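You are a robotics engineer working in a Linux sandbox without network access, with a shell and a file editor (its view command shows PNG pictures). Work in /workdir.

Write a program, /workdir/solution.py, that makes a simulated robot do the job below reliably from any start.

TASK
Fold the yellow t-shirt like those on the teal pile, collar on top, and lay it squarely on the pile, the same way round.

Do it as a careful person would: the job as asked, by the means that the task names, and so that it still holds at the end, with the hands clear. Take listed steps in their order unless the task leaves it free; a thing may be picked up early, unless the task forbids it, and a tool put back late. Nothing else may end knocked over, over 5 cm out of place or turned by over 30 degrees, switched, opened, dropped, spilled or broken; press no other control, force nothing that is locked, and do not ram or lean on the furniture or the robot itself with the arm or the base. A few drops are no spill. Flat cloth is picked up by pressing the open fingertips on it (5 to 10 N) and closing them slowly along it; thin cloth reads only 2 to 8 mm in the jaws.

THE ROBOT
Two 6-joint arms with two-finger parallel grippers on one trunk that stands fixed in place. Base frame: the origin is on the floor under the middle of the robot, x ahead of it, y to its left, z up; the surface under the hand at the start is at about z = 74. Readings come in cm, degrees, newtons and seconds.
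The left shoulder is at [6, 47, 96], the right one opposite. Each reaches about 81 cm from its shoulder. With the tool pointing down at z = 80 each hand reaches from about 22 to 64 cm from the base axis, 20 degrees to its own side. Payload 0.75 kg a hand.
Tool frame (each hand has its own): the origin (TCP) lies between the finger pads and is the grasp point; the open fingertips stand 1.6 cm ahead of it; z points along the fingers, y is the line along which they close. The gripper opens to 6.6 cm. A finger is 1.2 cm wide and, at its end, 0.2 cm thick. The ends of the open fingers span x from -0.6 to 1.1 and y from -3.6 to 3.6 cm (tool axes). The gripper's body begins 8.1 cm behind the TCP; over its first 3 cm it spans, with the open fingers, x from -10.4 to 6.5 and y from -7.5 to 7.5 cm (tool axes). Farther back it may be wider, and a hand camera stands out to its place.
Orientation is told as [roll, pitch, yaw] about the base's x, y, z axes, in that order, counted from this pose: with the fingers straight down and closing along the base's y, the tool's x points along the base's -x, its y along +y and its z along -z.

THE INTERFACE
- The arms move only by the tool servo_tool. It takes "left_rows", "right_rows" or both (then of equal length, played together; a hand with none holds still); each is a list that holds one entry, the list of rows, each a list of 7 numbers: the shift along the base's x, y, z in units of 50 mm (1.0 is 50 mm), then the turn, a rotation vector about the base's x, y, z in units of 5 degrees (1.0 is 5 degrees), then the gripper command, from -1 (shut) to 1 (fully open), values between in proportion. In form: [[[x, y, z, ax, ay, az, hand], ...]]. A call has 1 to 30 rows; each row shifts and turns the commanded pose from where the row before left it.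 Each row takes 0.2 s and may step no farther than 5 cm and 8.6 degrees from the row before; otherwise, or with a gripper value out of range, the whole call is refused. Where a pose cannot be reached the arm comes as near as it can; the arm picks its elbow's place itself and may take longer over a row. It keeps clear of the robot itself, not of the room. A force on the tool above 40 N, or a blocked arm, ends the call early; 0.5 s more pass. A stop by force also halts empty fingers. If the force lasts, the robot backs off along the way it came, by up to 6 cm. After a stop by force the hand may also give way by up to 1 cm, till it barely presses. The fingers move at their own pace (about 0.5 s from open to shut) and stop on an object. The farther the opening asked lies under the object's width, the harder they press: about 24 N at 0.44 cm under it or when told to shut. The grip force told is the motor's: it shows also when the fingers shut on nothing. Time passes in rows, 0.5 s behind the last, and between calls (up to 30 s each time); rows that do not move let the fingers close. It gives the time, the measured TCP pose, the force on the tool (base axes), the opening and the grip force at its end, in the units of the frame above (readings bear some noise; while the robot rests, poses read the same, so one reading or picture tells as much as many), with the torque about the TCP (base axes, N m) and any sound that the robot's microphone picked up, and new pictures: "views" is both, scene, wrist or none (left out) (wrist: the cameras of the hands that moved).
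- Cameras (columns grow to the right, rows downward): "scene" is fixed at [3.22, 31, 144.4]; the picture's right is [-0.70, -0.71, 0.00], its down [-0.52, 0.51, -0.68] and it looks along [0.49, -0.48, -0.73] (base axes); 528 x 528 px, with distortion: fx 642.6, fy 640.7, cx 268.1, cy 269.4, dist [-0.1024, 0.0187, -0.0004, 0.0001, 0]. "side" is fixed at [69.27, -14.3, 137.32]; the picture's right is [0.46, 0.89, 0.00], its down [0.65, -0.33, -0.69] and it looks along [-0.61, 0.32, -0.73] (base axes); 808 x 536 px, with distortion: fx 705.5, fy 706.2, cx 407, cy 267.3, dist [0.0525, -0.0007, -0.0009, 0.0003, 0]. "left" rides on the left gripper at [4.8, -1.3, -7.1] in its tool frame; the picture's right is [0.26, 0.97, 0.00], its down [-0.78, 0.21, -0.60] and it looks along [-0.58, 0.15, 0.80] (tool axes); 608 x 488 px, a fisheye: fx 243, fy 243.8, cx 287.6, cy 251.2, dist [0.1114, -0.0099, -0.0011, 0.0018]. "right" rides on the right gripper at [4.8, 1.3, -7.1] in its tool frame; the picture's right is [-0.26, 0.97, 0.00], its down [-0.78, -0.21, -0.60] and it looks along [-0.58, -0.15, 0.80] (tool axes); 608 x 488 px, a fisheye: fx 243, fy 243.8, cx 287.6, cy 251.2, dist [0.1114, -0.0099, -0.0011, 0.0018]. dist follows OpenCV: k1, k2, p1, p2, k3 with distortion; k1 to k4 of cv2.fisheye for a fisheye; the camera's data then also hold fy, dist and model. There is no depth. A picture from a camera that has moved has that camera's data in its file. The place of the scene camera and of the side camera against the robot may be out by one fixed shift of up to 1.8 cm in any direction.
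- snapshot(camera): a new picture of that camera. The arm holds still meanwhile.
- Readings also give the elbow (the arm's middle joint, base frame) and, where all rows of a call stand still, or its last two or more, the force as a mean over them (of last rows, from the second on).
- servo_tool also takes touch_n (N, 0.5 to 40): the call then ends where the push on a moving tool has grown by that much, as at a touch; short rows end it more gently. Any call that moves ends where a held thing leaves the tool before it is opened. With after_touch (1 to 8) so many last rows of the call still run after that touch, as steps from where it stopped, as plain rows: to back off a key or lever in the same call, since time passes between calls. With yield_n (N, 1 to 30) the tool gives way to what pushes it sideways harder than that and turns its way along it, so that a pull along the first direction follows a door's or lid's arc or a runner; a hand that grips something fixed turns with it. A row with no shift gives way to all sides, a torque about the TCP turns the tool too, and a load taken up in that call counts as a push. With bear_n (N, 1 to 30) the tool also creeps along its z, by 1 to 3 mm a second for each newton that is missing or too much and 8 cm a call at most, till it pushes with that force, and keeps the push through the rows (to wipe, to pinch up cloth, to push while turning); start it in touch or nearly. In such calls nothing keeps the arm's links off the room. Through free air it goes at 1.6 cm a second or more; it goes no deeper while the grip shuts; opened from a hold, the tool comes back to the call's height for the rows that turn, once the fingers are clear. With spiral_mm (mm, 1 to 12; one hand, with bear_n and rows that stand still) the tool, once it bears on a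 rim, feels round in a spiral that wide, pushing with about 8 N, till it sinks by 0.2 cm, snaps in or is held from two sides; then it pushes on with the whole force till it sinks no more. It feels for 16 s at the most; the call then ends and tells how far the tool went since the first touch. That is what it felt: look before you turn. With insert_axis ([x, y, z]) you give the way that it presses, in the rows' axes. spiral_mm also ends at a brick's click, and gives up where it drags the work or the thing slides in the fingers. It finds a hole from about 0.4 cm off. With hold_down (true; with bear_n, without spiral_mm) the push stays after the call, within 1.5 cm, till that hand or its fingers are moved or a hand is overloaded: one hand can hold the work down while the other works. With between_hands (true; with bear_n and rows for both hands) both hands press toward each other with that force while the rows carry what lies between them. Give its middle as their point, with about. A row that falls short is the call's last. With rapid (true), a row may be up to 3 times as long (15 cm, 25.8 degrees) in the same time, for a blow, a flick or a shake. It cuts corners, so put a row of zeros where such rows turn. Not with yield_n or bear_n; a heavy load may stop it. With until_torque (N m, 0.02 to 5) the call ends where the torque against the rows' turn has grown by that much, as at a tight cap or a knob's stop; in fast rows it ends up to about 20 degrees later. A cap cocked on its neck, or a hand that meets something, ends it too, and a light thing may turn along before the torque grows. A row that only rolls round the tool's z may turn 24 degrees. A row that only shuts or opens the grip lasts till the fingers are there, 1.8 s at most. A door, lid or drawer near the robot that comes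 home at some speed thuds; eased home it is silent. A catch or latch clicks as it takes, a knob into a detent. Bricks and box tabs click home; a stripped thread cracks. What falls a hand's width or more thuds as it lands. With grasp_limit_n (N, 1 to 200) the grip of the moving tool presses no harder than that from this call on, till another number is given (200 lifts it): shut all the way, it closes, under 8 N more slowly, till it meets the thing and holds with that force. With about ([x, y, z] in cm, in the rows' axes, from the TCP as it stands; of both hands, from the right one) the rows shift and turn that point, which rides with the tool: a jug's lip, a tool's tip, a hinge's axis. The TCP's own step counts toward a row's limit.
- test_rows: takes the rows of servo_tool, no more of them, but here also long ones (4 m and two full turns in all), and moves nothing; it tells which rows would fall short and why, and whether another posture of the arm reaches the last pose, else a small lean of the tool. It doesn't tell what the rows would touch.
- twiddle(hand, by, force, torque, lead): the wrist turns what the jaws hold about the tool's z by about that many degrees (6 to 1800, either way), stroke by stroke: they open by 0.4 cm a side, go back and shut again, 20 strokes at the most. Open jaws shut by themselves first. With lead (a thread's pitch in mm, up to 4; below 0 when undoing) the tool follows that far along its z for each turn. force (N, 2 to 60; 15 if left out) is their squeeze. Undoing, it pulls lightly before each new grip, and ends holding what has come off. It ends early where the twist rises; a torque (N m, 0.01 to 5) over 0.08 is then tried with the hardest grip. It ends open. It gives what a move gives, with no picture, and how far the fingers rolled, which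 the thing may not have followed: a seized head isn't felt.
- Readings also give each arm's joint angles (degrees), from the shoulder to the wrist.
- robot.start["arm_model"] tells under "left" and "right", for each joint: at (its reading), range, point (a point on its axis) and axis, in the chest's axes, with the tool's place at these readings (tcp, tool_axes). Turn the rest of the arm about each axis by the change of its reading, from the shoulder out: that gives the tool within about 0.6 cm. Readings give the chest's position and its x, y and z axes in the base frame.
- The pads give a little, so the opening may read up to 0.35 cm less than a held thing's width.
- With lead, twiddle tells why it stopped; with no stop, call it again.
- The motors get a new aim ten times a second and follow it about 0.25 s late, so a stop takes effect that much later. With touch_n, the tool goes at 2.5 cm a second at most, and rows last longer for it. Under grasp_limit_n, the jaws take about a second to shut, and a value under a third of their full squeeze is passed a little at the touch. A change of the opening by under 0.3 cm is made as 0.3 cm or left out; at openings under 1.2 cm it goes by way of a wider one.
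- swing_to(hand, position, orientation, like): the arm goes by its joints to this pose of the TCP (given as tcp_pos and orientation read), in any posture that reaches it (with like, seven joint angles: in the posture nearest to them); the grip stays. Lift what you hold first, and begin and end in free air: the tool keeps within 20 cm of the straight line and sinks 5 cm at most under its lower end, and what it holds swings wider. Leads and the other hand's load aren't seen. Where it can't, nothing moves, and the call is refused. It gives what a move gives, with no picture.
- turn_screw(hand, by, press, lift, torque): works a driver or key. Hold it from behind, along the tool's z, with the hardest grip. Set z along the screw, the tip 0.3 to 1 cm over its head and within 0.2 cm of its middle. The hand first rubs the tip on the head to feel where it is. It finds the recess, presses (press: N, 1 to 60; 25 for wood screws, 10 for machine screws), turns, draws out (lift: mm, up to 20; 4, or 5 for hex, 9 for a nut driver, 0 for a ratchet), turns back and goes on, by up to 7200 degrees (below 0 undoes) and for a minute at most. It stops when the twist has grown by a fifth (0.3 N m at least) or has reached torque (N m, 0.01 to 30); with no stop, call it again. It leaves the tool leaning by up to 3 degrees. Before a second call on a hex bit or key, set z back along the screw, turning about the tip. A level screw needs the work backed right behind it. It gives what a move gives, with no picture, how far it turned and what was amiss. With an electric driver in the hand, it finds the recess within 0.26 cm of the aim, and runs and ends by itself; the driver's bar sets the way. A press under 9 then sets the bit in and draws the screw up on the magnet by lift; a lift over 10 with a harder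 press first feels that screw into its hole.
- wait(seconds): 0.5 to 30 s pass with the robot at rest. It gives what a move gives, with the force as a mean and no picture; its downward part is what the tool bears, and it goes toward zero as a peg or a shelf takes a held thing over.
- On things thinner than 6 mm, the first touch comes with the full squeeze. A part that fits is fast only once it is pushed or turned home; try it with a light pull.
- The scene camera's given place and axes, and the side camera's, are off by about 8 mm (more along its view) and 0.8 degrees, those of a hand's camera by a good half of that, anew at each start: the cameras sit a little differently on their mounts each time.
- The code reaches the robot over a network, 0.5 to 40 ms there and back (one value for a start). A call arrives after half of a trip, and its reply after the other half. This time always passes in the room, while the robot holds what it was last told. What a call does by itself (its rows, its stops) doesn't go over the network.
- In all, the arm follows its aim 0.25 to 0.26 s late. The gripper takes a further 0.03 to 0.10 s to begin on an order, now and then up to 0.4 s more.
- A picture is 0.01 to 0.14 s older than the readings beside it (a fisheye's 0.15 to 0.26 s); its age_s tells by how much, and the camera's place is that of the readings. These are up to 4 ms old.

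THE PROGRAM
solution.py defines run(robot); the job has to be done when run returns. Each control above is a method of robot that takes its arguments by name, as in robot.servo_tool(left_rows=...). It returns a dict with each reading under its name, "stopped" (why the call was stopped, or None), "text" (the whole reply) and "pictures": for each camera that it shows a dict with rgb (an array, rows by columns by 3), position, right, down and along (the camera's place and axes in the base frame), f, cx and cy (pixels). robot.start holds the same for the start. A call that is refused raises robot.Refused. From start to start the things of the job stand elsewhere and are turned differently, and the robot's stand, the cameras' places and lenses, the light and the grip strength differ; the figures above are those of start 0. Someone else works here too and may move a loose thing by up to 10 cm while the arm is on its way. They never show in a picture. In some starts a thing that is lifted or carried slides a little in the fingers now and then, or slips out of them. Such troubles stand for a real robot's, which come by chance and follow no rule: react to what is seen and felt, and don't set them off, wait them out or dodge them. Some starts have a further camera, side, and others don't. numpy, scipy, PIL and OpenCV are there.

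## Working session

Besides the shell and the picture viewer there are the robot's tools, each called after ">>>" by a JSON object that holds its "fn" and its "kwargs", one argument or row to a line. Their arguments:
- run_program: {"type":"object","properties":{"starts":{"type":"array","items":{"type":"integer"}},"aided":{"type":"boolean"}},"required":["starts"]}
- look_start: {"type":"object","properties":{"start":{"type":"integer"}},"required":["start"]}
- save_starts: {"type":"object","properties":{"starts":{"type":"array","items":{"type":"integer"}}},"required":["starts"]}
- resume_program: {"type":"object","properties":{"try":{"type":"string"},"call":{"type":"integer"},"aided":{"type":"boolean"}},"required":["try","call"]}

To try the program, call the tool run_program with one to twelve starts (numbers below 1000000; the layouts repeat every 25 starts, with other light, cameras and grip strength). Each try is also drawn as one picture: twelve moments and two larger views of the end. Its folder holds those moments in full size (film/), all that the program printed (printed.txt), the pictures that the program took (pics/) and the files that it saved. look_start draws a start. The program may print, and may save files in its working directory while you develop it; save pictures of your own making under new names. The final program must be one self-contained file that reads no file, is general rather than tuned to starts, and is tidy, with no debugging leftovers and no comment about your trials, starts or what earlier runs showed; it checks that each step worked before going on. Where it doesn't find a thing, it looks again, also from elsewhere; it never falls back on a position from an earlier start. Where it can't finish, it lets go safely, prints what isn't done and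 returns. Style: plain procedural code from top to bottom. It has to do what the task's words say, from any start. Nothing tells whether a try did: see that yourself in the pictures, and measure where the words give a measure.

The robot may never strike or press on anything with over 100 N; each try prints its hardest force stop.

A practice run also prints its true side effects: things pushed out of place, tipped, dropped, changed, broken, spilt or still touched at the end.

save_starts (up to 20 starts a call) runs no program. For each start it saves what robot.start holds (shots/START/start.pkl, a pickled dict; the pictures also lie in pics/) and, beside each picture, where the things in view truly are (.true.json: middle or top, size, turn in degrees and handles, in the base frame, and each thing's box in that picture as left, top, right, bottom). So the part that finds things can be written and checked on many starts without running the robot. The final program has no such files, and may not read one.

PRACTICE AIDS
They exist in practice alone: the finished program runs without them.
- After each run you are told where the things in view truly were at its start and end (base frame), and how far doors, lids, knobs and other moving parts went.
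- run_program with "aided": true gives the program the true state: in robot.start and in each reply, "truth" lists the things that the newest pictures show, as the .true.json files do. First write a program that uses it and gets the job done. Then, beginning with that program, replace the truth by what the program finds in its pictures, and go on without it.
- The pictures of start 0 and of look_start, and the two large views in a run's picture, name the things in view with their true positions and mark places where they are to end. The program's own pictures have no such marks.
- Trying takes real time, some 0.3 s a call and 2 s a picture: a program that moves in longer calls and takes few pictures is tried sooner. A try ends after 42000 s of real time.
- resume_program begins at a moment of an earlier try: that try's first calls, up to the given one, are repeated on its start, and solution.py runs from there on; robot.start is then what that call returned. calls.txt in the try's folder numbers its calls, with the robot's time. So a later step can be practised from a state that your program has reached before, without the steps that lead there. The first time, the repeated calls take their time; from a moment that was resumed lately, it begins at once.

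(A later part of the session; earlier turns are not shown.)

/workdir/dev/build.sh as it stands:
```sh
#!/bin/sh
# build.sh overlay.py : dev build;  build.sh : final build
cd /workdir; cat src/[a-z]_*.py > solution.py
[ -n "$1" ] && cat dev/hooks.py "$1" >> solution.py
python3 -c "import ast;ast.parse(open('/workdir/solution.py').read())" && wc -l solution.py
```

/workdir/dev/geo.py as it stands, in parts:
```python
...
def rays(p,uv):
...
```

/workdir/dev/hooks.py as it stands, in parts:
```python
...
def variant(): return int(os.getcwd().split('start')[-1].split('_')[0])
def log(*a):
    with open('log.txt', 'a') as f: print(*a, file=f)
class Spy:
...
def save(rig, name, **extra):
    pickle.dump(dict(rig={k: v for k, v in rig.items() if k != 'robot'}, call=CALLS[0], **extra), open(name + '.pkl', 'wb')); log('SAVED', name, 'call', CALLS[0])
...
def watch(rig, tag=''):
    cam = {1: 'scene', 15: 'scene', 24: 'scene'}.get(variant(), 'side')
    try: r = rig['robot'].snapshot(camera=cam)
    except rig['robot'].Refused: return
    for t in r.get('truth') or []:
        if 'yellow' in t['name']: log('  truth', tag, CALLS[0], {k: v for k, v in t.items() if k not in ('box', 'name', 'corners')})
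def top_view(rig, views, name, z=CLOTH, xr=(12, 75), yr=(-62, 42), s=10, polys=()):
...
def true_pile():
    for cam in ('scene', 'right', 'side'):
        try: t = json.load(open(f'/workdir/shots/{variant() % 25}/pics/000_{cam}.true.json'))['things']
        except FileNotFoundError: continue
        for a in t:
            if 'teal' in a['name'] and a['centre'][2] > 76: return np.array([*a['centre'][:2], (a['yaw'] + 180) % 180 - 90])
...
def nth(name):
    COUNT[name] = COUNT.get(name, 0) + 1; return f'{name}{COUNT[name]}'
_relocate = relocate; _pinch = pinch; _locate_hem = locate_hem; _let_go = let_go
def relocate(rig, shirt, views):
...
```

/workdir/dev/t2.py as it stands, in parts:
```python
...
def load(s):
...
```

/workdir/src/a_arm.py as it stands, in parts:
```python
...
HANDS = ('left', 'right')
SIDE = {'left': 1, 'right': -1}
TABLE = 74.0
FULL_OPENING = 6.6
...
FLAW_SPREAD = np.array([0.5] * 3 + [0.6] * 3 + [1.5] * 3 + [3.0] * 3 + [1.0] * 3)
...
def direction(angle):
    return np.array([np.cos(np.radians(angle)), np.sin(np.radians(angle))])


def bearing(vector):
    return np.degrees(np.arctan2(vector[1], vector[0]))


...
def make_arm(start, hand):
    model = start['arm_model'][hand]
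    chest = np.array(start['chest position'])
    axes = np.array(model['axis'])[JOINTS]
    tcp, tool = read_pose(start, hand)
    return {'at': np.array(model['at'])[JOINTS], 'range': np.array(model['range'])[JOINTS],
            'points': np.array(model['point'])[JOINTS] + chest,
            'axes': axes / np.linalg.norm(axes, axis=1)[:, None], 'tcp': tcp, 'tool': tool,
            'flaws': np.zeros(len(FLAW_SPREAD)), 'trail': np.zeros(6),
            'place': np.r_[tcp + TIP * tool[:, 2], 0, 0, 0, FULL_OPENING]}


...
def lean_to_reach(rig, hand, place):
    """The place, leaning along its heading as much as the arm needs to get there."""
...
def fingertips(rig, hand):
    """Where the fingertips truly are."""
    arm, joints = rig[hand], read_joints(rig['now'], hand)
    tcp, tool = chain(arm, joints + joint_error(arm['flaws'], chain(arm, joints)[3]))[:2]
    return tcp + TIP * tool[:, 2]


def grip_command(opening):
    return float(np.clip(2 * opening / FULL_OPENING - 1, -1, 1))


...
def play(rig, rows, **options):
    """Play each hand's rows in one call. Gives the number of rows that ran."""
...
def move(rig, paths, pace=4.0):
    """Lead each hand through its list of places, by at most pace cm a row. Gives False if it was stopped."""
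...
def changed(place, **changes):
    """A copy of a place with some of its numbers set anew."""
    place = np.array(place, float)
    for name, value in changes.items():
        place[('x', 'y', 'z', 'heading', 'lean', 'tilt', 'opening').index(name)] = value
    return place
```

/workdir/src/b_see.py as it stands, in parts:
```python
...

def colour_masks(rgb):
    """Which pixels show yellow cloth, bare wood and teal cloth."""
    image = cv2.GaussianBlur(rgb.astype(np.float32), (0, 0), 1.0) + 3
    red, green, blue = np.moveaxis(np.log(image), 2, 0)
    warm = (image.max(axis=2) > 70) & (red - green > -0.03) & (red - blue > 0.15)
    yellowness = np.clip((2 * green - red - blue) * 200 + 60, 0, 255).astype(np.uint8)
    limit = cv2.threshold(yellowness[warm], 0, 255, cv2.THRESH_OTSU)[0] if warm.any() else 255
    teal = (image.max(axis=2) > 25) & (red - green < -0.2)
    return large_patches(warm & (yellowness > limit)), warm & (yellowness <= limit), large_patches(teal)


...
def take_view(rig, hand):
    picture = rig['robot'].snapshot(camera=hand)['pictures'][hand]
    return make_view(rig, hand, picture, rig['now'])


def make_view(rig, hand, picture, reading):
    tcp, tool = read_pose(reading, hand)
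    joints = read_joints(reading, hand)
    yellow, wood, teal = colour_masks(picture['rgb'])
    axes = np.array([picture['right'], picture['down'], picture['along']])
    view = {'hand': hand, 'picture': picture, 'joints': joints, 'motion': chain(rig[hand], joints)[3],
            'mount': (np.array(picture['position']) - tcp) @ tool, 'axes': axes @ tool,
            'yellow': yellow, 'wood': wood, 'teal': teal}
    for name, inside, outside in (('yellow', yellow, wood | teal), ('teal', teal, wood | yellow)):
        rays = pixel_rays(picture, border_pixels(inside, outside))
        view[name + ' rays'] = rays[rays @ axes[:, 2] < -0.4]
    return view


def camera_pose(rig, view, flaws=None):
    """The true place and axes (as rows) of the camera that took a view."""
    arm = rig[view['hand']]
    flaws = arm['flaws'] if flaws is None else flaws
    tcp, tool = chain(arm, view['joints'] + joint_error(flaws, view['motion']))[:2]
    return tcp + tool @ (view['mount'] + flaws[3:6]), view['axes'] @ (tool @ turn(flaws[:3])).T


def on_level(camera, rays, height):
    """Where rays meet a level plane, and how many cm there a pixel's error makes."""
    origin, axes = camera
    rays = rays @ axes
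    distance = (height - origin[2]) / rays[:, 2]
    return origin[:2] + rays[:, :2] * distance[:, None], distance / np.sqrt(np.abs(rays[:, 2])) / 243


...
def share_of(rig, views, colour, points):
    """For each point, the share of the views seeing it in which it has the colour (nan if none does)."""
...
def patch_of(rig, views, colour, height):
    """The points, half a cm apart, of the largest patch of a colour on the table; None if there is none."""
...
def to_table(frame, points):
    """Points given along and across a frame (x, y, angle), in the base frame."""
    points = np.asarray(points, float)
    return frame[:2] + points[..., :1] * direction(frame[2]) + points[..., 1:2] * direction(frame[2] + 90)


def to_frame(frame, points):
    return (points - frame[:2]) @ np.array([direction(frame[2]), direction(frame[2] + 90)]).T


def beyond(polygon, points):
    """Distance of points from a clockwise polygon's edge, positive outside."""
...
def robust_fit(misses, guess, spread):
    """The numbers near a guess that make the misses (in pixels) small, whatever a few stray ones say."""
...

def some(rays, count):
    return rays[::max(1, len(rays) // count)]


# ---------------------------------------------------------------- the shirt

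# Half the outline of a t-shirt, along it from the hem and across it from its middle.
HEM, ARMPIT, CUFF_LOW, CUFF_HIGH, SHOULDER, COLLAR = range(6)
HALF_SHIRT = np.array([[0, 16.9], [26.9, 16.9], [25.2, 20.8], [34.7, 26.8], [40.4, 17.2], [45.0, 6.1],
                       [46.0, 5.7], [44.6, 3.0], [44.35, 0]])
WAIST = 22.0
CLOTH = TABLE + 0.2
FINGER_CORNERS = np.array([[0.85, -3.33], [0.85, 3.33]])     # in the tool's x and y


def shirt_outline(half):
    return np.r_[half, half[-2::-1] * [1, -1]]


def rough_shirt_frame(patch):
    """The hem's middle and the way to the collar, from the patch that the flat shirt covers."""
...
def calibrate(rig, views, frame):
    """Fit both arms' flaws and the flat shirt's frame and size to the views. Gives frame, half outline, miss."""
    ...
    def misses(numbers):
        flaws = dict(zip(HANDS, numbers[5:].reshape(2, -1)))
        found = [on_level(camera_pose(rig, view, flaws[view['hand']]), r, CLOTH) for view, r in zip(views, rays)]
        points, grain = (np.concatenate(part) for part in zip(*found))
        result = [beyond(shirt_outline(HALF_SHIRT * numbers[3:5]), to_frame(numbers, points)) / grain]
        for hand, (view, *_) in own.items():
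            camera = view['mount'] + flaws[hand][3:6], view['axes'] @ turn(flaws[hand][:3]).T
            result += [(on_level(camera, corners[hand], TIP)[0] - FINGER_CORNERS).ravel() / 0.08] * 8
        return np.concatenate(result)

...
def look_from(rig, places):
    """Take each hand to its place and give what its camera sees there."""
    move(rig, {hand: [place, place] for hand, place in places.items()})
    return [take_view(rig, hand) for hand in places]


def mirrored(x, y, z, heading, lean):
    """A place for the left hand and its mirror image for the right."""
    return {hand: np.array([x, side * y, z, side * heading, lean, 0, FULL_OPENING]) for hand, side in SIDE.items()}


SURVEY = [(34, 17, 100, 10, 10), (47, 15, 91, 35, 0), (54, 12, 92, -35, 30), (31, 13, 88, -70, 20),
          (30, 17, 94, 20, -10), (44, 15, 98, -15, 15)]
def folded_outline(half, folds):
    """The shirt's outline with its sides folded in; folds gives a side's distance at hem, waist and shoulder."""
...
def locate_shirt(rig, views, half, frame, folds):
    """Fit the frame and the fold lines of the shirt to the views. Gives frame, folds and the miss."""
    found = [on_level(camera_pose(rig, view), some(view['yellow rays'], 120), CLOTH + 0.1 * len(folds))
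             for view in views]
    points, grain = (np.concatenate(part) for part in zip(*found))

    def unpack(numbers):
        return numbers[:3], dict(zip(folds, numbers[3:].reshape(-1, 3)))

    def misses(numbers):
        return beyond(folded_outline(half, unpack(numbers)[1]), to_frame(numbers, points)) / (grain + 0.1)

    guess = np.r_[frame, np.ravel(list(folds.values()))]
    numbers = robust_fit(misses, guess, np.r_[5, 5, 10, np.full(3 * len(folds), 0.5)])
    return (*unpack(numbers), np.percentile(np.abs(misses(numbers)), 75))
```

```bash
cd /workdir && cp -r src dev/src_021 && python3 - <<'EOF'
import re
a=open('src/a_arm.py').read()
a=a.replace("""'flaws': np.zeros(len(FLAW_SPREAD)), 'trail': np.zeros(6),""","""'flaws': np.zeros(len(FLAW_SPREAD)), 'trail': np.zeros(6), 'yellow limits': [],""")
open('src/a_arm.py','w').write(a)
b=open('src/b_see.py').read()
b=b.replace('''def colour_masks(rgb):
    """Which pixels show yellow cloth, bare wood and teal cloth."""''','''def colour_masks(rgb, limits):
    """Which pixels show yellow cloth, bare wood and teal cloth. The first pictures add to the limits for yellow."""''')
b=b.replace('''    limit = cv2.threshold(yellowness[warm], 0, 255, cv2.THRESH_OTSU)[0] if warm.any() else 255
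''','''    if len(limits) < 5 and warm.any():
        limits.append(cv2.threshold(yellowness[warm], 0, 255, cv2.THRESH_OTSU)[0])
    limit = np.median(limits or 255)
''')
b=b.replace("colour_masks(picture['rgb'])","colour_masks(picture['rgb'], rig[hand]['yellow limits'])")
b=b.replace('''def some(rays, count):
    return rays[::max(1, len(rays) // count)]
''','''def some(rays, count):
    return rays[::max(1, len(rays) // count)]


def edge_points(rig, views, colour, height):
    """Points on the edges of the cloth of a colour, and how far out each may be."""
    found = [on_level(camera_pose(rig, view), some(view[colour + ' rays'], 200), height) for view in views]
    points, grain = (np.concatenate(part) for part in zip(*found))
    return points, grain + 0.1


def edge_near(rig, views, point, outward, height):
    """The point on the yellow cloth's edge that lies nearest to a given one along an outward direction."""
    steps = np.arange(-3, 3, 0.1)
    sideways = np.array([-outward[1], outward[0]]) * np.array([-0.3, 0, 0.3])[:, None, None]
    points = np.concatenate([point + steps[:, None] * outward + sideways, np.full((3, len(steps), 1), height)], axis=2)
    votes = np.nan_to_num(share_of(rig, views, 'yellow', points) - 0.5).sum(axis=0)
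    return point + steps[np.argmax(np.cumsum(votes) - 0.02 * np.abs(steps))] * outward
''')
b=b.replace('''    found = [on_level(camera_pose(rig, view), some(view['yellow rays'], 120), CLOTH + 0.1 * len(folds))
             for view in views]
    points, grain = (np.concatenate(part) for part in zip(*found))
''','''    points, grain = edge_points(rig, views, 'yellow', CLOTH + 0.15 * len(folds))
''')
b=b.replace("to_frame(numbers, points)) / (grain + 0.1)","to_frame(numbers, points)) / grain")
open('src/b_see.py','w').write(b)
EOF
cat > src/c_fold.py <<'EOF'


# ---------------------------------------------------------------- folded garments

PILE_TOP = TABLE + 4.2
PILE_EDGE = PILE_TOP - 1.4     # the height at which the top shirt is widest
PACKET_EDGE = 1.0              # and that of the folded yellow shirt above what it lies on


def rectangle(size):
    return np.array([[1, 1], [1, -1], [-1, -1], [-1, 1]]) * np.asarray(size) / 2


def collar_shape(size):
    """The outline of a folded shirt with its collar ahead."""
    half = size * np.array([[-0.5, 0.43], [-0.455, 0.5], [0.41, 0.5], [0.5, 0.25], [0.455, 0.125]])
    return np.r_[half, half[::-1] * [1, -1]]


def fit_box(points, grain, shape, frame, size):
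    """The frame and size, near the given ones, at which an outline fits edge points, and how badly it does."""
    def misses(numbers):
        return beyond(shape(numbers[3:]), to_frame(numbers, points)) / grain

    numbers = robust_fit(misses, np.r_[frame, size], np.array([4, 4, 8, 2, 2]))
    return {'frame': numbers[:3], 'size': numbers[3:], 'miss': np.log1p(misses(numbers) ** 2).mean()}


def look_over(rig, spot):
    """Views of a spot from three sides, by the right hand."""
    views = []
    for heading in (0, -75, -140):
        x, y = spot - 3 * direction(heading)
        views += look_from(rig, {'right': np.array([max(x, 30), y, 98, heading, -5, 0, FULL_OPENING])})
    return views


def locate_pile(rig, spot):
    """The frame, towards the collar, and the size of the teal pile near a spot."""
    rest(rig)
    for _ in range(3):
        views = look_over(rig, spot)
        patch = patch_of(rig, views, 'teal', PILE_EDGE)
        if patch is None:
            spot = spot + [0, -12]
            continue
        middle, size, angle = cv2.minAreaRect(patch.astype(np.float32))
        if np.linalg.norm(middle - spot) < 6:
            angle = (angle + 90 * (size[0] < size[1]) + 90) % 180 - 90
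            points, grain = edge_points(rig, views, 'teal', PILE_EDGE)
            fits = [fit_box(points, grain, collar_shape, [*middle, angle + flip], sorted(size)[::-1]) for flip in (0, 180)]
            return min(fits, key=lambda fit: fit['miss'])
        spot = np.array(middle)
    raise RuntimeError('the teal pile was not found')


# ---------------------------------------------------------------- handling cloth

HAND_ON = {1: 'left', -1: 'right'}
REST = mirrored(36, 23, 95, 0, 0)
CLEAR = 87.0                   # fingertips this high pass over everything on the table
NEAREST = 22.0                 # fingertips on the table keep this far ahead, or the hand meets the robot's stand
TUNE = dict(hem_depth=2.1, hem_fold=1.6, hem_push=1.0, hem_end=0,
            cuff_depth=2.7, cuff_fold=1.9, cuff_push=2.5,
            heading=52, inset=2.2, down=3.9, opening=3.0, end=125, push=3.5, land=5.0, low=2.5,
            spread=0.5, lift=93, skew=0.5, hitch=2.5, unpinch=0)


def lift_hands(rig):
    low = {hand: [changed(rig[hand]['place'], z=CLEAR)] for hand in HANDS if rig[hand]['place'][2] < CLEAR - 2}
    if low:
        move(rig, low)


def rest(rig):
    """Take each hand back to its own side, from where both can go anywhere without crossing."""
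    lift_hands(rig)
    move(rig, {hand: [place] for hand, place in REST.items()})


def look_over_shirt(rig):
    rest(rig)
    return [view for spot in ((30, 15, 97, 0, -3), (50, 12, 97, -10, 8)) for view in look_from(rig, mirrored(*spot))]


def relocate(rig, shirt):
    """Look at the shirt and bring its frame and fold lines up to date."""
    views = look_over_shirt(rig)
    shirt['frame'], shirt['folds'], miss = locate_shirt(rig, views, shirt['half'], shirt['frame'], shirt['folds'])
    return views, miss


def press_down(rig, places, force):
    """Set the fingertips on the cloth and bear on it, allowing for the way that they creep outward then."""
    creep = {hand: 0.06 * force * direction(bearing(place[:2] - rig[hand]['points'][1, :2]))
             for hand, place in places.items()}
    for rises, pace in (((6, 2), 4), ((0.2,), 1)):
        move(rig, {hand: [place + np.r_[-creep[hand], rise, 0, 0, 0, 0] for rise in rises]
                   for hand, place in places.items()}, pace)
    rows = {hand: np.array([[0] * 6 + [grip_command(place[6])]] * 5) for hand, place in places.items()}
    play(rig, rows, bear_n=force, insert_axis=[0, 0, -1])


def holding(rig, hand):
    return rig['now'][hand + '_opening'] > 0.06


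def pinch(rig, places, points):
    """Press the open fingers on the cloth, shut them while each hand slides to its point, and lift."""
    press_down(rig, places, 7)
    rows = {hand: np.array([[*(points[hand] - place[:2]) / 30, 0, 0, 0, 0, grip_command(opening)]
                            for opening in np.linspace(place[6], 0, 7)[1:]] + [[0] * 6 + [-1]])
            for hand, place in places.items()}
    play(rig, rows, bear_n=7, insert_axis=[0, 0, -1])
    for hand, place in places.items():
        rig[hand]['place'] = np.r_[fingertips(rig, hand), place[3:6], 0]
    move(rig, {hand: [changed(rig[hand]['place'], x=max(points[hand][0], NEAREST + 0.5), z=place[2] + 3.3)]
               for hand, place in places.items()}, pace=1.8)


def make_grip(point, edges, heading, lean, opening, outer, height=CLOTH):
    """How to pinch: at a point, which lies inside edges given as (bearing outward, distance).

    The finger on the outer side (1 for left of the heading, -1 for right, 0 for both) does the closing.
    """
    return {'point': point, 'edges': edges, 'heading': heading, 'lean': lean, 'opening': opening, 'outer': outer,
            'height': height}


def grip_place(rig, hand, grip, deeper):
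    opening = grip['opening'] + deeper
    middle = grip['point'] + grip['outer'] * opening / 2 * direction(grip['heading'] + 90)
    return lean_to_reach(rig, hand, [*middle, grip['height'], grip['heading'], grip['lean'], 0, opening])


def take_hold(rig, grips, what):
    """Look closely at each grip's edges and pinch there; a hand that comes up empty tries farther in."""
    empty = dict(grips)
    for deeper in (0, 0.4, 0.8, 0.4, 1.2):
        views = look_from(rig, {hand: changed(grip_place(rig, hand, grip, deeper), z=CLEAR + 2, opening=FULL_OPENING)
                                for hand, grip in empty.items()})
        for grip in empty.values():
            for angle, distance in grip['edges']:
                edge = edge_near(rig, views, grip['point'] + distance * direction(angle), direction(angle), grip['height'] + 0.1)
                grip['point'] = edge - (distance + deeper / len(grip['edges'])) * direction(angle)
            grip['deeper'] = deeper
        pinch(rig, {hand: grip_place(rig, hand, grip, deeper) for hand, grip in empty.items()},
              {hand: grip['point'] for hand, grip in empty.items()})
        empty = {hand: grip for hand, grip in grips.items() if not holding(rig, hand)}
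        if not empty:
            return
    raise RuntimeError(what + ' could not be picked up')


def carry(rig, paths, pace):
    """Move with the cloth in hand."""
    if not move(rig, paths, pace) or not all(holding(rig, hand) for hand in paths):
        raise RuntimeError('the cloth slipped out of the fingers')


def let_go(rig, pushes):
    """Open the fingers while each hand pushes on, which unrolls what it held, and lift it away."""
    paths = {}
    for hand, push in pushes.items():
        place, push = rig[hand]['place'], np.r_[push, np.zeros(5)]
        paths[hand] = [changed(place + share * push, opening=opening) for share, opening in ((0.3, 1.3), (0.7, 2.6))]
        paths[hand] += [changed(place + push, opening=2.6), changed(place + push, opening=2.6, z=CLEAR)]
    move(rig, paths, pace=3)


def slide_shirt(rig, shirt, goal):
    """Draw the shirt over the table to a new frame, with two shut hands pressed on its leading side."""
    frame = shirt['frame']
    side = 1 if to_table(goal, [24, 0])[1] > to_table(frame, [24, 0])[1] else -1
    across = side * (5.5 if side in shirt['folds'] else 10)
    spots = {HAND_ON[-side]: ([9, across], side * 85), HAND_ON[side]: ([39, across], -side * 25)}
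    starts = {}
    for hand, (spot, heading) in spots.items():
        ends = [lean_to_reach(rig, hand, [*to_table(f, spot), CLOTH, heading, 0, 0, 0]) for f in (frame, goal)]
        starts[hand] = changed(ends[0], lean=max(end[4] for end in ends))
    rest(rig)
    move(rig, {hand: [changed(start, z=CLEAR)] for hand, start in starts.items()})
    press_down(rig, starts, 4)
    ways = {hand: to_table(goal, spots[hand][0]) - fingertips(rig, hand)[:2] for hand in starts}
    count = min(int(max(map(np.linalg.norm, ways.values())) / 1.2) + 2, 30)
    rows = {hand: np.array([[*(way + 0.4 * way / np.linalg.norm(way)) / count / 5, 0, 0, 0, 0, -1]] * count)
            for hand, way in ways.items()}
    play(rig, rows, bear_n=4, insert_axis=[0, 0, -1])
    for hand in starts:
        rig[hand]['place'][:3] = fingertips(rig, hand)
    shirt['frame'] = np.array(goal, float)


# ---------------------------------------------------------------- the side folds

HEM_REACH = 3.8                # the hem's middle lies this far from the side being folded, for the far arm to reach
CHEST = 31.0                   # along the shirt, where the sleeves come to lie
HAND_ROOM = 3.5                # the left cuff is drawn in by this much, as furniture may stand right beside it


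def working_frame(shirt, side, pile):
    """Where the shirt should lie for both hands to reach a side, clear of the pile and of things on the left."""
    frame, half = shirt['frame'], shirt['half']
    angle = frame[2] - np.clip(frame[2], -4, 4)
    goal = np.array([20.5 + max(0, side * half[HEM, 1] * direction(angle)[1]), -side * HEM_REACH, angle])
    if 1 not in shirt['folds']:
        goal[1] -= max(0, to_table(goal, half[CUFF_HIGH])[1] - shirt['leftmost'] + HAND_ROOM * (side > 0))
    outline = folded_outline(half, shirt['folds'])
    while beyond(rectangle(pile['size']), to_frame(pile['frame'], to_table(goal, outline))).min() < 2:
        goal[1] += 0.25
    return goal


def bring_in_reach(rig, shirt, side, pile):
    """Slide the shirt, if need be, until a side can be folded."""
    for _ in range(3):
        relocate(rig, shirt)
        frame, goal = shirt['frame'], working_frame(shirt, side, pile)
        room = side < 0 or to_table(frame, shirt['half'][CUFF_HIGH])[1] < shirt['leftmost'] - HAND_ROOM + 1
        near = np.abs(np.diff([to_table(f, [[0, 0], [CHEST, 0]]) for f in (frame, goal)], axis=0)).max() < 1.5
        if room and (near or side * frame[1] < -0.5 and -side * to_table(frame, [CHEST, 0])[1] < 7.5):
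            return
        slide_shirt(rig, shirt, goal)
    raise RuntimeError('the shirt could not be drawn within reach')


def side_grips(shirt, side):
    """The grips at the cuff, for the hand on that side, and at the hem's corner, for the other."""
    frame, half, mirror = shirt['frame'], shirt['half'], np.array([1, side])
    heading, depth = frame[2] + side * bearing(half[CUFF_HIGH] - half[CUFF_LOW]), TUNE['cuff_depth']
    point = to_table(frame, half[[CUFF_LOW, CUFF_HIGH]].mean(axis=0) * mirror) - depth * direction(heading + side * 90)
    cuff = make_grip(point, [(heading + side * 90, depth)], heading, 20 * (side > 0), depth + 1, side)
    depth = TUNE['hem_depth']
    point = to_table(frame, [1, side * (half[HEM, 1] - depth)])
    point += max(0, NEAREST - point[0]) * direction(frame[2])
    heading = -side * np.interp(side * point[1], [11, 14.5], [45, 60])
    opening = (depth + 0.7) / np.cos(np.radians(heading - frame[2]))
    hem = make_grip(point, [(frame[2] + side * 90, depth)], heading, -25, opening, side)
    return {HAND_ON[side]: cuff, HAND_ON[-side]: hem}


def fold_side(rig, shirt, side, pile):
    """Turn one side of the shirt, with its sleeve, over onto the back."""
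    same, other = HAND_ON[side], HAND_ON[-side]
    bring_in_reach(rig, shirt, side, pile)
    frame, grips, edge = shirt['frame'], side_grips(shirt, side), pile['size'][1] / 2
    lines = {same: edge + TUNE['cuff_fold'], other: edge + TUNE['hem_fold']}
    radii = {hand: side * to_frame(frame, grip['point'])[1] - lines[hand] for hand, grip in grips.items()}
    rest(rig)
    take_hold(rig, grips, 'the side of the shirt')
    inward = direction(frame[2] - side * 90)
    starts = {hand: rig[hand]['place'][3:5] for hand in grips}
    ends = {same: np.array([2 * frame[2] - starts[same][0], 15]), other: np.array([-side * TUNE['hem_end'], -20])}
    heights = {same: 1.6 + 0.7 * len(shirt['folds']), other: 1.5}
    swings = {same: 0.8, other: 1.0}

    def on_arc(hand, angle):
        radius, share = radii[hand] - 0.9 * grips[hand]['deeper'], np.clip((angle - 30) / 120, 0, 1)
        x, y = grips[hand]['point'] + radius * (1 - direction(angle)[0]) * inward
        height = CLOTH + heights[hand] + swings[hand] * radius * direction(angle)[1]
        return np.array([max(x, NEAREST), y, height, *(starts[hand] * (1 - share) + share * ends[hand]), 0, 0])

    carry(rig, {hand: [on_arc(hand, angle) for angle in range(50, 151, 20)] for hand in grips}, 2.5)
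    carry(rig, {hand: [on_arc(hand, angle) for angle in (165, 180)] for hand in grips}, 1.5)
    let_go(rig, {same: TUNE['cuff_push'] * inward, other: TUNE['hem_push'] * inward})
    shirt['folds'][side] = np.full(3, edge + 0.3)


def fold_sides(rig, shirt, pile):
    """Fold both sides in, first the one that is in reach, which leaves a strip."""
    first = -1 if shirt['frame'][1] > 0.5 else 1
    for side in (first, -first):
        fold_side(rig, shirt, side, pile)


# ---------------------------------------------------------------- the fold in half

def shoulder_grips(shirt):
    """The grips that take each shoulder together with the side folded onto it."""
    frame, half, grips = shirt['frame'], shirt['half'], {}
    for hand, side in SIDE.items():
        across = shirt['folds'][side][2] - TUNE['inset']
        along = np.interp(across, half[[COLLAR, SHOULDER], 1], half[[COLLAR, SHOULDER], 0]) - TUNE['down']
        edges = [(frame[2], TUNE['down']), (frame[2] + side * 90, TUNE['inset']), (frame[2], TUNE['down'])]
        grips[hand] = make_grip(to_table(frame, [along, side * across]), edges, frame[2] - side * TUNE['heading'], 35,
                                TUNE['opening'], side, CLOTH + 0.2)
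    return grips


def locate_hem(rig, views, shirt):
    """The frame of the strip's lower end while its upper end is held up."""
    points, grain = edge_points(rig, views, 'yellow', CLOTH + 0.3)
    local = to_frame(shirt['frame'], points)
    inner = np.abs(local[:, 1]) < 6
    if inner.sum() < 10:
        raise RuntimeError('the hem could not be seen')
    start = np.percentile(local[inner, 0], 10)
    near = (np.abs(local[:, 0] - start - 4) < 7) & (np.abs(local[:, 1]) < 15)
    outline = folded_outline(shirt['half'], shirt['folds'])
    guess = np.r_[to_table(shirt['frame'], [start, 0]), shirt['frame'][2]]
    return robust_fit(lambda frame: beyond(outline, to_frame(frame, points[near])) / grain[near], guess, np.array([3, 1, 2]))


def fold_in_half(rig, shirt):
    """Take the strip by its shoulders, draw the hem clear of the stand and lay the shoulders on it."""
    relocate(rig, shirt)
    grips = shoulder_grips(shirt)
    take_hold(rig, grips, 'the shoulders')
    held = {hand: to_frame(shirt['frame'], grips[hand]['point']) + [0, side * TUNE['spread']] for hand, side in SIDE.items()}
    half = shirt['half']
    shoulders = {hand: np.interp(abs(held[hand][1]), half[[COLLAR, SHOULDER], 1], half[[COLLAR, SHOULDER], 0]) for hand in HANDS}

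    def path(hand, frame, along, stations):
        return [np.array([*to_table(frame, [along + ahead, held[hand][1]]), CLOTH + height,
                          frame[2] - SIDE[hand] * heading, 35, 0, 0]) for ahead, height, heading in stations]

    top = TUNE['lift'] - CLOTH
    rise = ((0, 7, TUNE['heading']), (-0.5, top, 60), (-12, top, 90))
    carry(rig, {hand: path(hand, shirt['frame'], held[hand][0], rise) for hand in HANDS}, 2.5)
    frame = locate_hem(rig, [take_view(rig, hand) for hand in HANDS], shirt)
    landing = {hand: TUNE['land'] + 44.3 - shoulders[hand] + TUNE['down'] - 3.9 + grips[hand]['deeper'] * 2 / 3 for hand in HANDS}
    fall = ((9.5, 12.5, (90 + 2 * TUNE['end']) / 3), (3.5, 6, TUNE['end']), (0, TUNE['low'], TUNE['end']))
    carry(rig, {hand: path(hand, frame, landing[hand], fall[:1]) for hand in HANDS}, 2.5)
    carry(rig, {hand: path(hand, frame, landing[hand], fall[1:]) for hand in HANDS}, 1.5)
    let_go(rig, {hand: TUNE['push'] * direction(frame[2] + 180 - side * TUNE['skew'] * (TUNE['end'] - 90)) for hand, side in SIDE.items()})
    shirt['frame'] = frame
EOF
cat > src/d_pile.py <<'EOF'


# ---------------------------------------------------------------- onto the pile

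WHEELBASE = 17.0               # a packet drawn by a corner turns about a point this far behind the hand
FARTHEST = 73.0                # of the fingertips from the shoulder, with the hand leaning out


def locate_packet(rig, views, level, frame, size):
    """The box of the folded yellow shirt, which lies on a level near a frame."""
    return fit_box(*edge_points(rig, views, 'yellow', level + PACKET_EDGE), rectangle, frame, size)


def drag_course(rig, hitch, heading, goal, goal_heading, pile):
    """The turning point and heading, step by step, of a packet drawn by its corner from the hitch to the goal.

    It turns on the spot, goes straight to a place beside the pile, turns, goes straight on to it and turns again.
    """
    start, end = hitch - WHEELBASE * direction(heading), goal - WHEELBASE * direction(goal_heading)
    shoulder, outline = rig['right']['points'][1, :2], rectangle(pile['size'] + 1)

    def course(entry, run):
        corner = end - run * direction(entry)
        first = bearing(corner - start)
        knots = np.array([[*start, heading], [*start, first], [*corner, first], [*corner, entry], [*end, entry],
                          [*end, goal_heading]])
        counts = np.ceil(np.linalg.norm(np.diff(knots, axis=0) * [1, 1, 0.3], axis=1) / 2).astype(int)
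        return [np.linspace(a, b, count + 1)[1:] for a, b, count in zip(knots, knots[1:], np.maximum(counts, 1))]

    def cost(legs):
        steps = np.concatenate(legs[:3])
        reach = np.linalg.norm(steps[:, :2] + WHEELBASE * direction(steps[:, 2]).T - shoulder, axis=1).max()
        wings = steps[:, :2] + WHEELBASE * direction(steps[:, 2] - 58).T
        room = beyond(outline, to_frame(pile['frame'], wings)).min()
        turning = np.abs(np.diff(np.r_[heading, steps[:, 2]])).sum()
        return (legs[3][0, 2] + 0.5 * turning + 5 * max(0, steps[:, 2].max() - heading)
                + 30 * max(0, reach - FARTHEST) + 20 * max(0, 2.5 - room))

    return min((course(goal_heading + entry, run) for entry in range(0, 91, 5) for run in range(18, 36)), key=cost)


def hitch_place(step, end, pile):
    """Where the hand is at a step of the course: low over the table, but high enough to clear the pile's edge."""
    gap = beyond(rectangle(pile['size']), to_frame(pile['frame'], step[None, :2] + WHEELBASE * direction(step[2])))[0]
    height = min(np.interp(gap, [3, 12], [PILE_TOP + 6, TABLE + 3.5]),
                 PILE_TOP + np.interp(np.linalg.norm(step[:2] - end), [0, 10, 18, 27], [2.4, 4.8, 5.8, 3.8]))
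    x, y = step[:2] + (WHEELBASE - 0.35 * max(0, height - PILE_TOP - 2.4)) * direction(step[2])
    return np.array([x, y, height, step[2] + 12, np.interp(x, [21, 30], [25, 0]), 0, 0])


def watch_pile(rig, pile):
    """A view of the pile from the left hand, which keeps out of the right arm's way."""
    way = pile['frame'][:2] - rig['left']['points'][1, :2]
    x, y = pile['frame'][:2] - max(28, np.linalg.norm(way) - 65) * direction(bearing(way))
    return look_from(rig, {'left': np.array([x, y, 110, bearing(way), 45, 0, FULL_OPENING])})


def lay_on_pile(rig, shirt, pile):
    """Draw the packet by a corner of its fold over the table and up onto the pile."""
    guess = np.r_[to_table(shirt['frame'], [pile['size'][0] / 2, 0]), shirt['frame'][2] + 180]
    packet = locate_packet(rig, look_over_shirt(rig), TABLE, guess, pile['size'])
    pile.update(locate_pile(rig, pile['frame'][:2]))
    frame, corner = packet['frame'], TUNE['hitch'] - packet['size'] / 2
    heading = frame[2] + bearing(corner)
    edges = [(frame[2] + 180, TUNE['hitch']), (frame[2] - 90, TUNE['hitch'])]
    grip = make_grip(to_table(frame, corner), edges, heading + 12, 10, 3.6, 0, CLOTH + 0.6)
    rest(rig)
    move(rig, {'left': [changed(REST['left'], x=30, y=30, z=100)]})
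    take_hold(rig, {'right': grip}, 'the folded shirt')
    corner = to_frame(frame, grip['point'])
    legs = drag_course(rig, grip['point'], frame[2] + bearing(corner), to_table(pile['frame'], corner),
                       pile['frame'][2] + bearing(corner), pile)
    end = legs[-1][-1]
    for leg in legs:
        carry(rig, {'right': [hitch_place(step, end[:2], pile) for step in leg]}, 2.2)
    locate_packet(rig, watch_pile(rig, pile), PILE_TOP, pile['frame'], packet['size'])
    move(rig, {'left': [REST['left']]})
    place = changed(rig['right']['place'], z=PILE_TOP + 1.2)
    if TUNE['unpinch']:
        move(rig, {'right': [place]}, 1)
        play(rig, {'right': np.array([[0] * 6 + [-1]] * 4)}, bear_n=TUNE['unpinch'], insert_axis=[0, 0, -1])
        play(rig, {'right': np.array([[0] * 6 + [grip_command(opening)] for opening in (1, 2, 3, 4, 4)])})
        rig['right']['place'] = changed(np.r_[fingertips(rig, 'right'), place[3:]], opening=4)
    else:
        move(rig, {'right': [place, changed(place, opening=2), changed(place, opening=4), changed(place, opening=4)]})
    lift_hands(rig)
    locate_packet(rig, look_over(rig, pile['frame'][:2]), PILE_TOP, pile['frame'], packet['size'])
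EOF
python3 - <<'EOF'
h=open('/workdir/dev/hooks.py').read()
i=h.index('_relocate = relocate')
h=h[:i]+'''_relocate = relocate; _pinch = pinch; _locate_hem = locate_hem; _locate_packet = locate_packet; _locate_pile = locate_pile; _drag_course = drag_course; _slide = slide_shirt; _carry = carry
def relocate(rig, shirt):
    views, miss = _relocate(rig, shirt); name = nth('top%d_' % len(shirt['folds']))
    top_view(rig, views, name, xr=(14, 70), yr=(-20, 18) if len(shirt['folds']) == 2 else (-34, 34), s=12, z=CLOTH + .2 * len(shirt['folds']), polys=[to_table(shirt['frame'], folded_outline(shirt['half'], shirt['folds']))])
    log('FIT', name, shirt['frame'], shirt['folds'], round(miss, 1)); save(rig, name, shirt=shirt, views=views); return views, miss
def pinch(rig, places, points):
    _pinch(rig, places, points); log('HELD', {h: (rig['now'][h + '_opening'], np.round(points[h], 1).tolist()) for h in places})
def slide_shirt(rig, shirt, goal):
    log('SLIDE', shirt['frame'], goal); _slide(rig, shirt, goal)
def locate_hem(rig, views, shirt):
    f = _locate_hem(rig, views, shirt); log('HEM', f, 'from', shirt['frame'])
    top_view(rig, views, nth('hem'), xr=(14, 50), yr=(-22, 18), s=12, polys=[to_table(f, folded_outline(shirt['half'], shirt['folds']))]); return f
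PILE = {}
def locate_pile(rig, spot):
    p = _locate_pile(rig, spot); PILE.update(p); log('PILE', p, 'true', true_pile()); return p
def locate_packet(rig, views, level, frame, size):
    p = _locate_packet(rig, views, level, frame, size); name = nth('packet' if level == TABLE else 'seen' if len(views) == 1 else 'end'); c = np.round(frame[:2])
    log('PACKET', name, p, *(['rel', to_frame(PILE['frame'], p['frame'][:2]), round(p['frame'][2] - PILE['frame'][2], 1)] if level > TABLE else []))
    top_view(rig, views, name, xr=(c[0] - 18, c[0] + 18), yr=(c[1] - 18, c[1] + 18), s=12, z=level + PACKET_EDGE, polys=[to_table(p['frame'], rectangle(p['size']))] + [to_table(PILE['frame'], rectangle([22.9, 18.9]))] * (level > TABLE))
    save(rig, name, views=views, packet=p, pile=dict(PILE), shirt=SHIRT); watch(rig, name); return p
def drag_course(*a):
    legs = _drag_course(*a); log('COURSE', *[l[-1] for l in legs]); return legs
SHIRT = {}
def begin(robot):
    rig = {'robot': Spy(robot), 'now': robot.start, **{h: make_arm(robot.start, h) for h in HANDS}}
    views = []
    for spot in SURVEY:
        views += look_from(rig, mirrored(*spot))
    frame = rough_shirt_frame(patch_of(rig, views, 'yellow', CLOTH))
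    frame, half, miss = calibrate(rig, views, frame)
    log('calib', frame, half[6] / HALF_SHIRT[6], miss)
    shirt = SHIRT; shirt.update({'frame': frame, 'half': half, 'folds': {}, 'leftmost': to_table(frame, half[CUFF_HIGH])[1]})
    pile = locate_pile(rig, patch_of(rig, views, 'teal', PILE_EDGE).mean(axis=0))
    save(rig, 'calib', shirt=shirt, views=views, pile=pile)
    return rig, shirt, pile
'''
h=h.replace('''    cam = {1: 'scene', 15: 'scene', 24: 'scene'}.get(variant(), 'side')
    try: r = rig['robot'].snapshot(camera=cam)
    except rig['robot'].Refused: return
    for t in r.get('truth') or []:
        if 'yellow' in t['name']: log('  truth', tag, CALLS[0], {k: v for k, v in t.items() if k not in ('box', 'name', 'corners')})''','''    r = rig['robot'].snapshot(camera='scene')
    for t in r.get('truth') or []:
        if 'yellow' in t['name']: log('  truth', tag, CALLS[0], {k: v for k, v in t.items() if k not in ('box', 'name', 'corners')})
    log('  teal', [(t['centre'][:2], (t['yaw'] + 180) % 180 - 90) for t in r.get('truth') or [] if 'teal' in t['name']])''')
open('/workdir/dev/hooks.py','w').write(h)
EOF
cat > dev/e13.py <<'EOF'
V = {4: dict(), 1: dict(unpinch=3), 19: dict(), 20: dict(unpinch=2, inset=1.8, down=3.6), 15: dict(), 18: dict(hem_push=2, hem_fold=2.0),
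     21: dict(hem_depth=2.4, push=3.0, land=4.5), 3: dict(unpinch=3, cuff_fold=1.5)}
def run(robot):
    TUNE.update(V.get(variant(), {}))
    rig, shirt, pile = begin(robot)
    try:
        fold_sides(rig, shirt, pile)
        fold_in_half(rig, shirt)
        lay_on_pile(rig, shirt, pile)
    except RuntimeError as e: log('TROUBLE', e); lift_hands(rig); return
    rest(rig)
EOF
dev/build.sh dev/e13.py && cat > dev/t15.py <<'EOF'
exec(open('/workdir/solution.py').read())
L=pickle.load(open('dev/layouts.pkl','rb')); rig=pickle.load(open('runs/022_start1/pile.pkl','rb'))['rig']
for s,(f,p) in L.items():
    pile={'frame':p,'size':np.array([21.9,17.9])}; shirt={'frame':f.copy(),'half':HALF_SHIRT,'folds':{},'leftmost':to_table(f,HALF_SHIRT[CUFF_HIGH])[1]}
    first=-1 if f[1]>.5 else 1; out=[]
    for side in (first,-first):
        frame,goal=shirt['frame'],working_frame(shirt,side,pile)
        room = side < 0 or to_table(frame, shirt['half'][CUFF_HIGH])[1] < shirt['leftmost'] - HAND_ROOM + 1
        near = np.abs(np.diff([to_table(f, [[0, 0], [CHEST, 0]]) for f in (frame, goal)], axis=0)).max() < 1.5
        ok=room and (near or side * frame[1] < -0.5 and -side * to_table(frame, [CHEST, 0])[1] < 7.5)
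        if not ok: shirt['frame']=goal
        g=side_grips(shirt,side); out.append(('-' if ok else goal.round(1), grip_place(rig,HAND_ON[-side],g[HAND_ON[-side]],0)[[0,1,3,4]].round()))
        shirt['folds'][side]=np.full(3,9.3)
    fr=shirt['frame']; pk=np.r_[to_table(fr,[17,0]),fr[2]+180]; c=np.array([-9,-7.])
    legs=_drag_course(rig,to_table(pk,c),pk[2]+bearing(c),to_table(p,c),p[2]+bearing(c),pile)
    print(s,f.round(1),*out[0],*out[1],'first',round(legs[1][0,2]),'pivot',round(legs[3][0,2]-legs[4][-1,2]),'run',2*len(legs[3]))
EOF
python3 dev/t15.py
```

```text
987 solution.py
0 [19.   4.   0.3] - [ 23. -12.  45. -25.] [20.5 -3.8  0. ] [ 23.  12. -45. -26.] first -16 pivot 20 run 30
1 [19.5 11.8 -3.8] [20.5  7.3  0. ] [ 23.  -9.  45. -25.] [20.5 -3.8  0. ] [ 23.  12. -45. -26.] first 33 pivot 75 run 30
2 [19.2  6.5 -3.6] - [ 23. -10.  45. -25.] [20.5 -3.8  0. ] [ 23.  12. -45. -26.] first -16 pivot 45 run 28
3 [19.5  1.7 -1.1] - [ 24. -15.  54. -32.] [20.5 -3.8  0. ] [ 23.  12. -45. -26.] first -1 pivot 45 run 26
4 [19.   6.  -0.5] - [ 23. -10.  45. -25.] [20.5 -3.8  0. ] [ 23.  12. -45. -26.] first 30 pivot 60 run 26
5 [19.2  1.5  0.3] - [ 24. -15.  55. -32.] [20.5 -3.8  0. ] [ 23.  12. -45. -26.] first -5 pivot 35 run 28
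6 [20.4  6.3  0.5] - [ 23. -10.  45. -25.] [20.5 -3.8  0. ] [ 23.  12. -45. -26.] first 4 pivot 80 run 30
7 [19.8  3.8 -4.7] - [ 24. -13.  46. -28.] [20.5 -3.8 -0.7] [ 23.  12. -45. -26.] first -4 pivot 25 run 28
8 [19.6  6.5  4.8] [20.5  3.8  0.8] [ 23. -12.  45. -26.] [20.5 -3.8  0. ] [ 23.  12. -45. -26.] first 19 pivot 70 run 28
9 [20.   5.8 -5.5] - [ 24. -11.  45. -25.] [20.5 -3.8 -1.5] [ 23.  12. -45. -26.] first 1 pivot 25 run 28
10 [19.4 -1.3  0.3] [20.5 -4.7  0. ] [ 23.  12. -45. -25.] [20.5  3.8  0. ] [ 23. -12.  45. -26.] first -38 pivot 0 run 30
11 [20.3  5.9  2. ] - [ 23. -10.  45. -25.] [20.5 -3.8  0. ] [ 23.  12. -45. -26.] first 29 pivot 70 run 26
12 [21.   7.2  3.3] [20.5  3.8  0. ] [ 23. -12.  45. -26.] [20.5 -3.8  0. ] [ 23.  12. -45. -26.] first 15 pivot 85 run 32
13 [21.6  8.4 -1.6] - [ 24.  -8.  45. -25.] [20.5 -3.8  0. ] [ 23.  12. -45. -26.] first -4 pivot 50 run 26
14 [18.4 -1.7  1.4] [20.5 -4.4  0. ] [ 23.  12. -45. -25.] [20.5  3.8  0. ] [ 23. -12.  45. -26.] first -35 pivot 0 run 30
15 [19.  -1.7  3.4] [20.5 -3.8  0. ] [ 23.  12. -45. -26.] [20.5  3.8  0. ] [ 23. -12.  45. -26.] first -41 pivot 20 run 30
16 [22.8  5.6 -0.3] - [ 25. -11.  45. -25.] [20.5 -3.8  0. ] [ 23.  12. -45. -26.] first 35 pivot 85 run 30
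17 [19.  -4.7  3. ] [20.5 -6.4  0. ] [ 23.  10. -45. -25.] [20.5  3.8  0. ] [ 23. -12.  45. -26.] first -34 pivot 55 run 26
18 [22.  11.8 -7.3] [21.5  6.  -3.3] [ 23. -10.  45. -25.] [20.5 -3.8  0. ] [ 23.  12. -45. -26.] first 27 pivot 90 run 30
19 [20.1 11.   6.3] [20.5  3.8  2.3] [ 23. -12.  45. -26.] [20.5 -3.8  0. ] [ 23.  12. -45. -26.] first 32 pivot 10 run 26
20 [20.4  4.7 -0.6] - [ 23. -11.  45. -25.] [20.5 -3.8  0. ] [ 23.  12. -45. -26.] first 1 pivot 40 run 28
21 [20.9  7.  -6.5] - [ 24. -10.  45. -25.] [20.5 -3.8 -2.5] [ 23.  12. -45. -26.] first -16 pivot 5 run 30
22 [19.6  6.7 -5.2] - [ 24. -10.  45. -25.] [20.5 -3.8 -1.2] [ 23.  12. -45. -26.] first -5 pivot 20 run 28
23 [18.3  2.2 -0.7] - [ 24. -14.  52. -30.] [20.5 -3.8  0. ] [ 23.  12. -45. -26.] first -27 pivot 35 run 28
24 [19.8  7.   0.9] [20.5  3.8  0. ] [ 23. -12.  45. -26.] [20.5 -3.8  0. ] [ 23.  12. -45. -26.] first -6 pivot 55 run 26
```

```bash
cd /workdir && sed -i "s|edge - (distance + deeper / len(grip\['edges'\])) \* direction(angle)|edge - (distance + deeper) * direction(angle)|; s|grips\[hand\]\['deeper'\] \* 2 / 3|grips[hand]['deeper']|" src/c_fold.py && dev/build.sh dev/e13.py
```

```text
987 solution.py
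```

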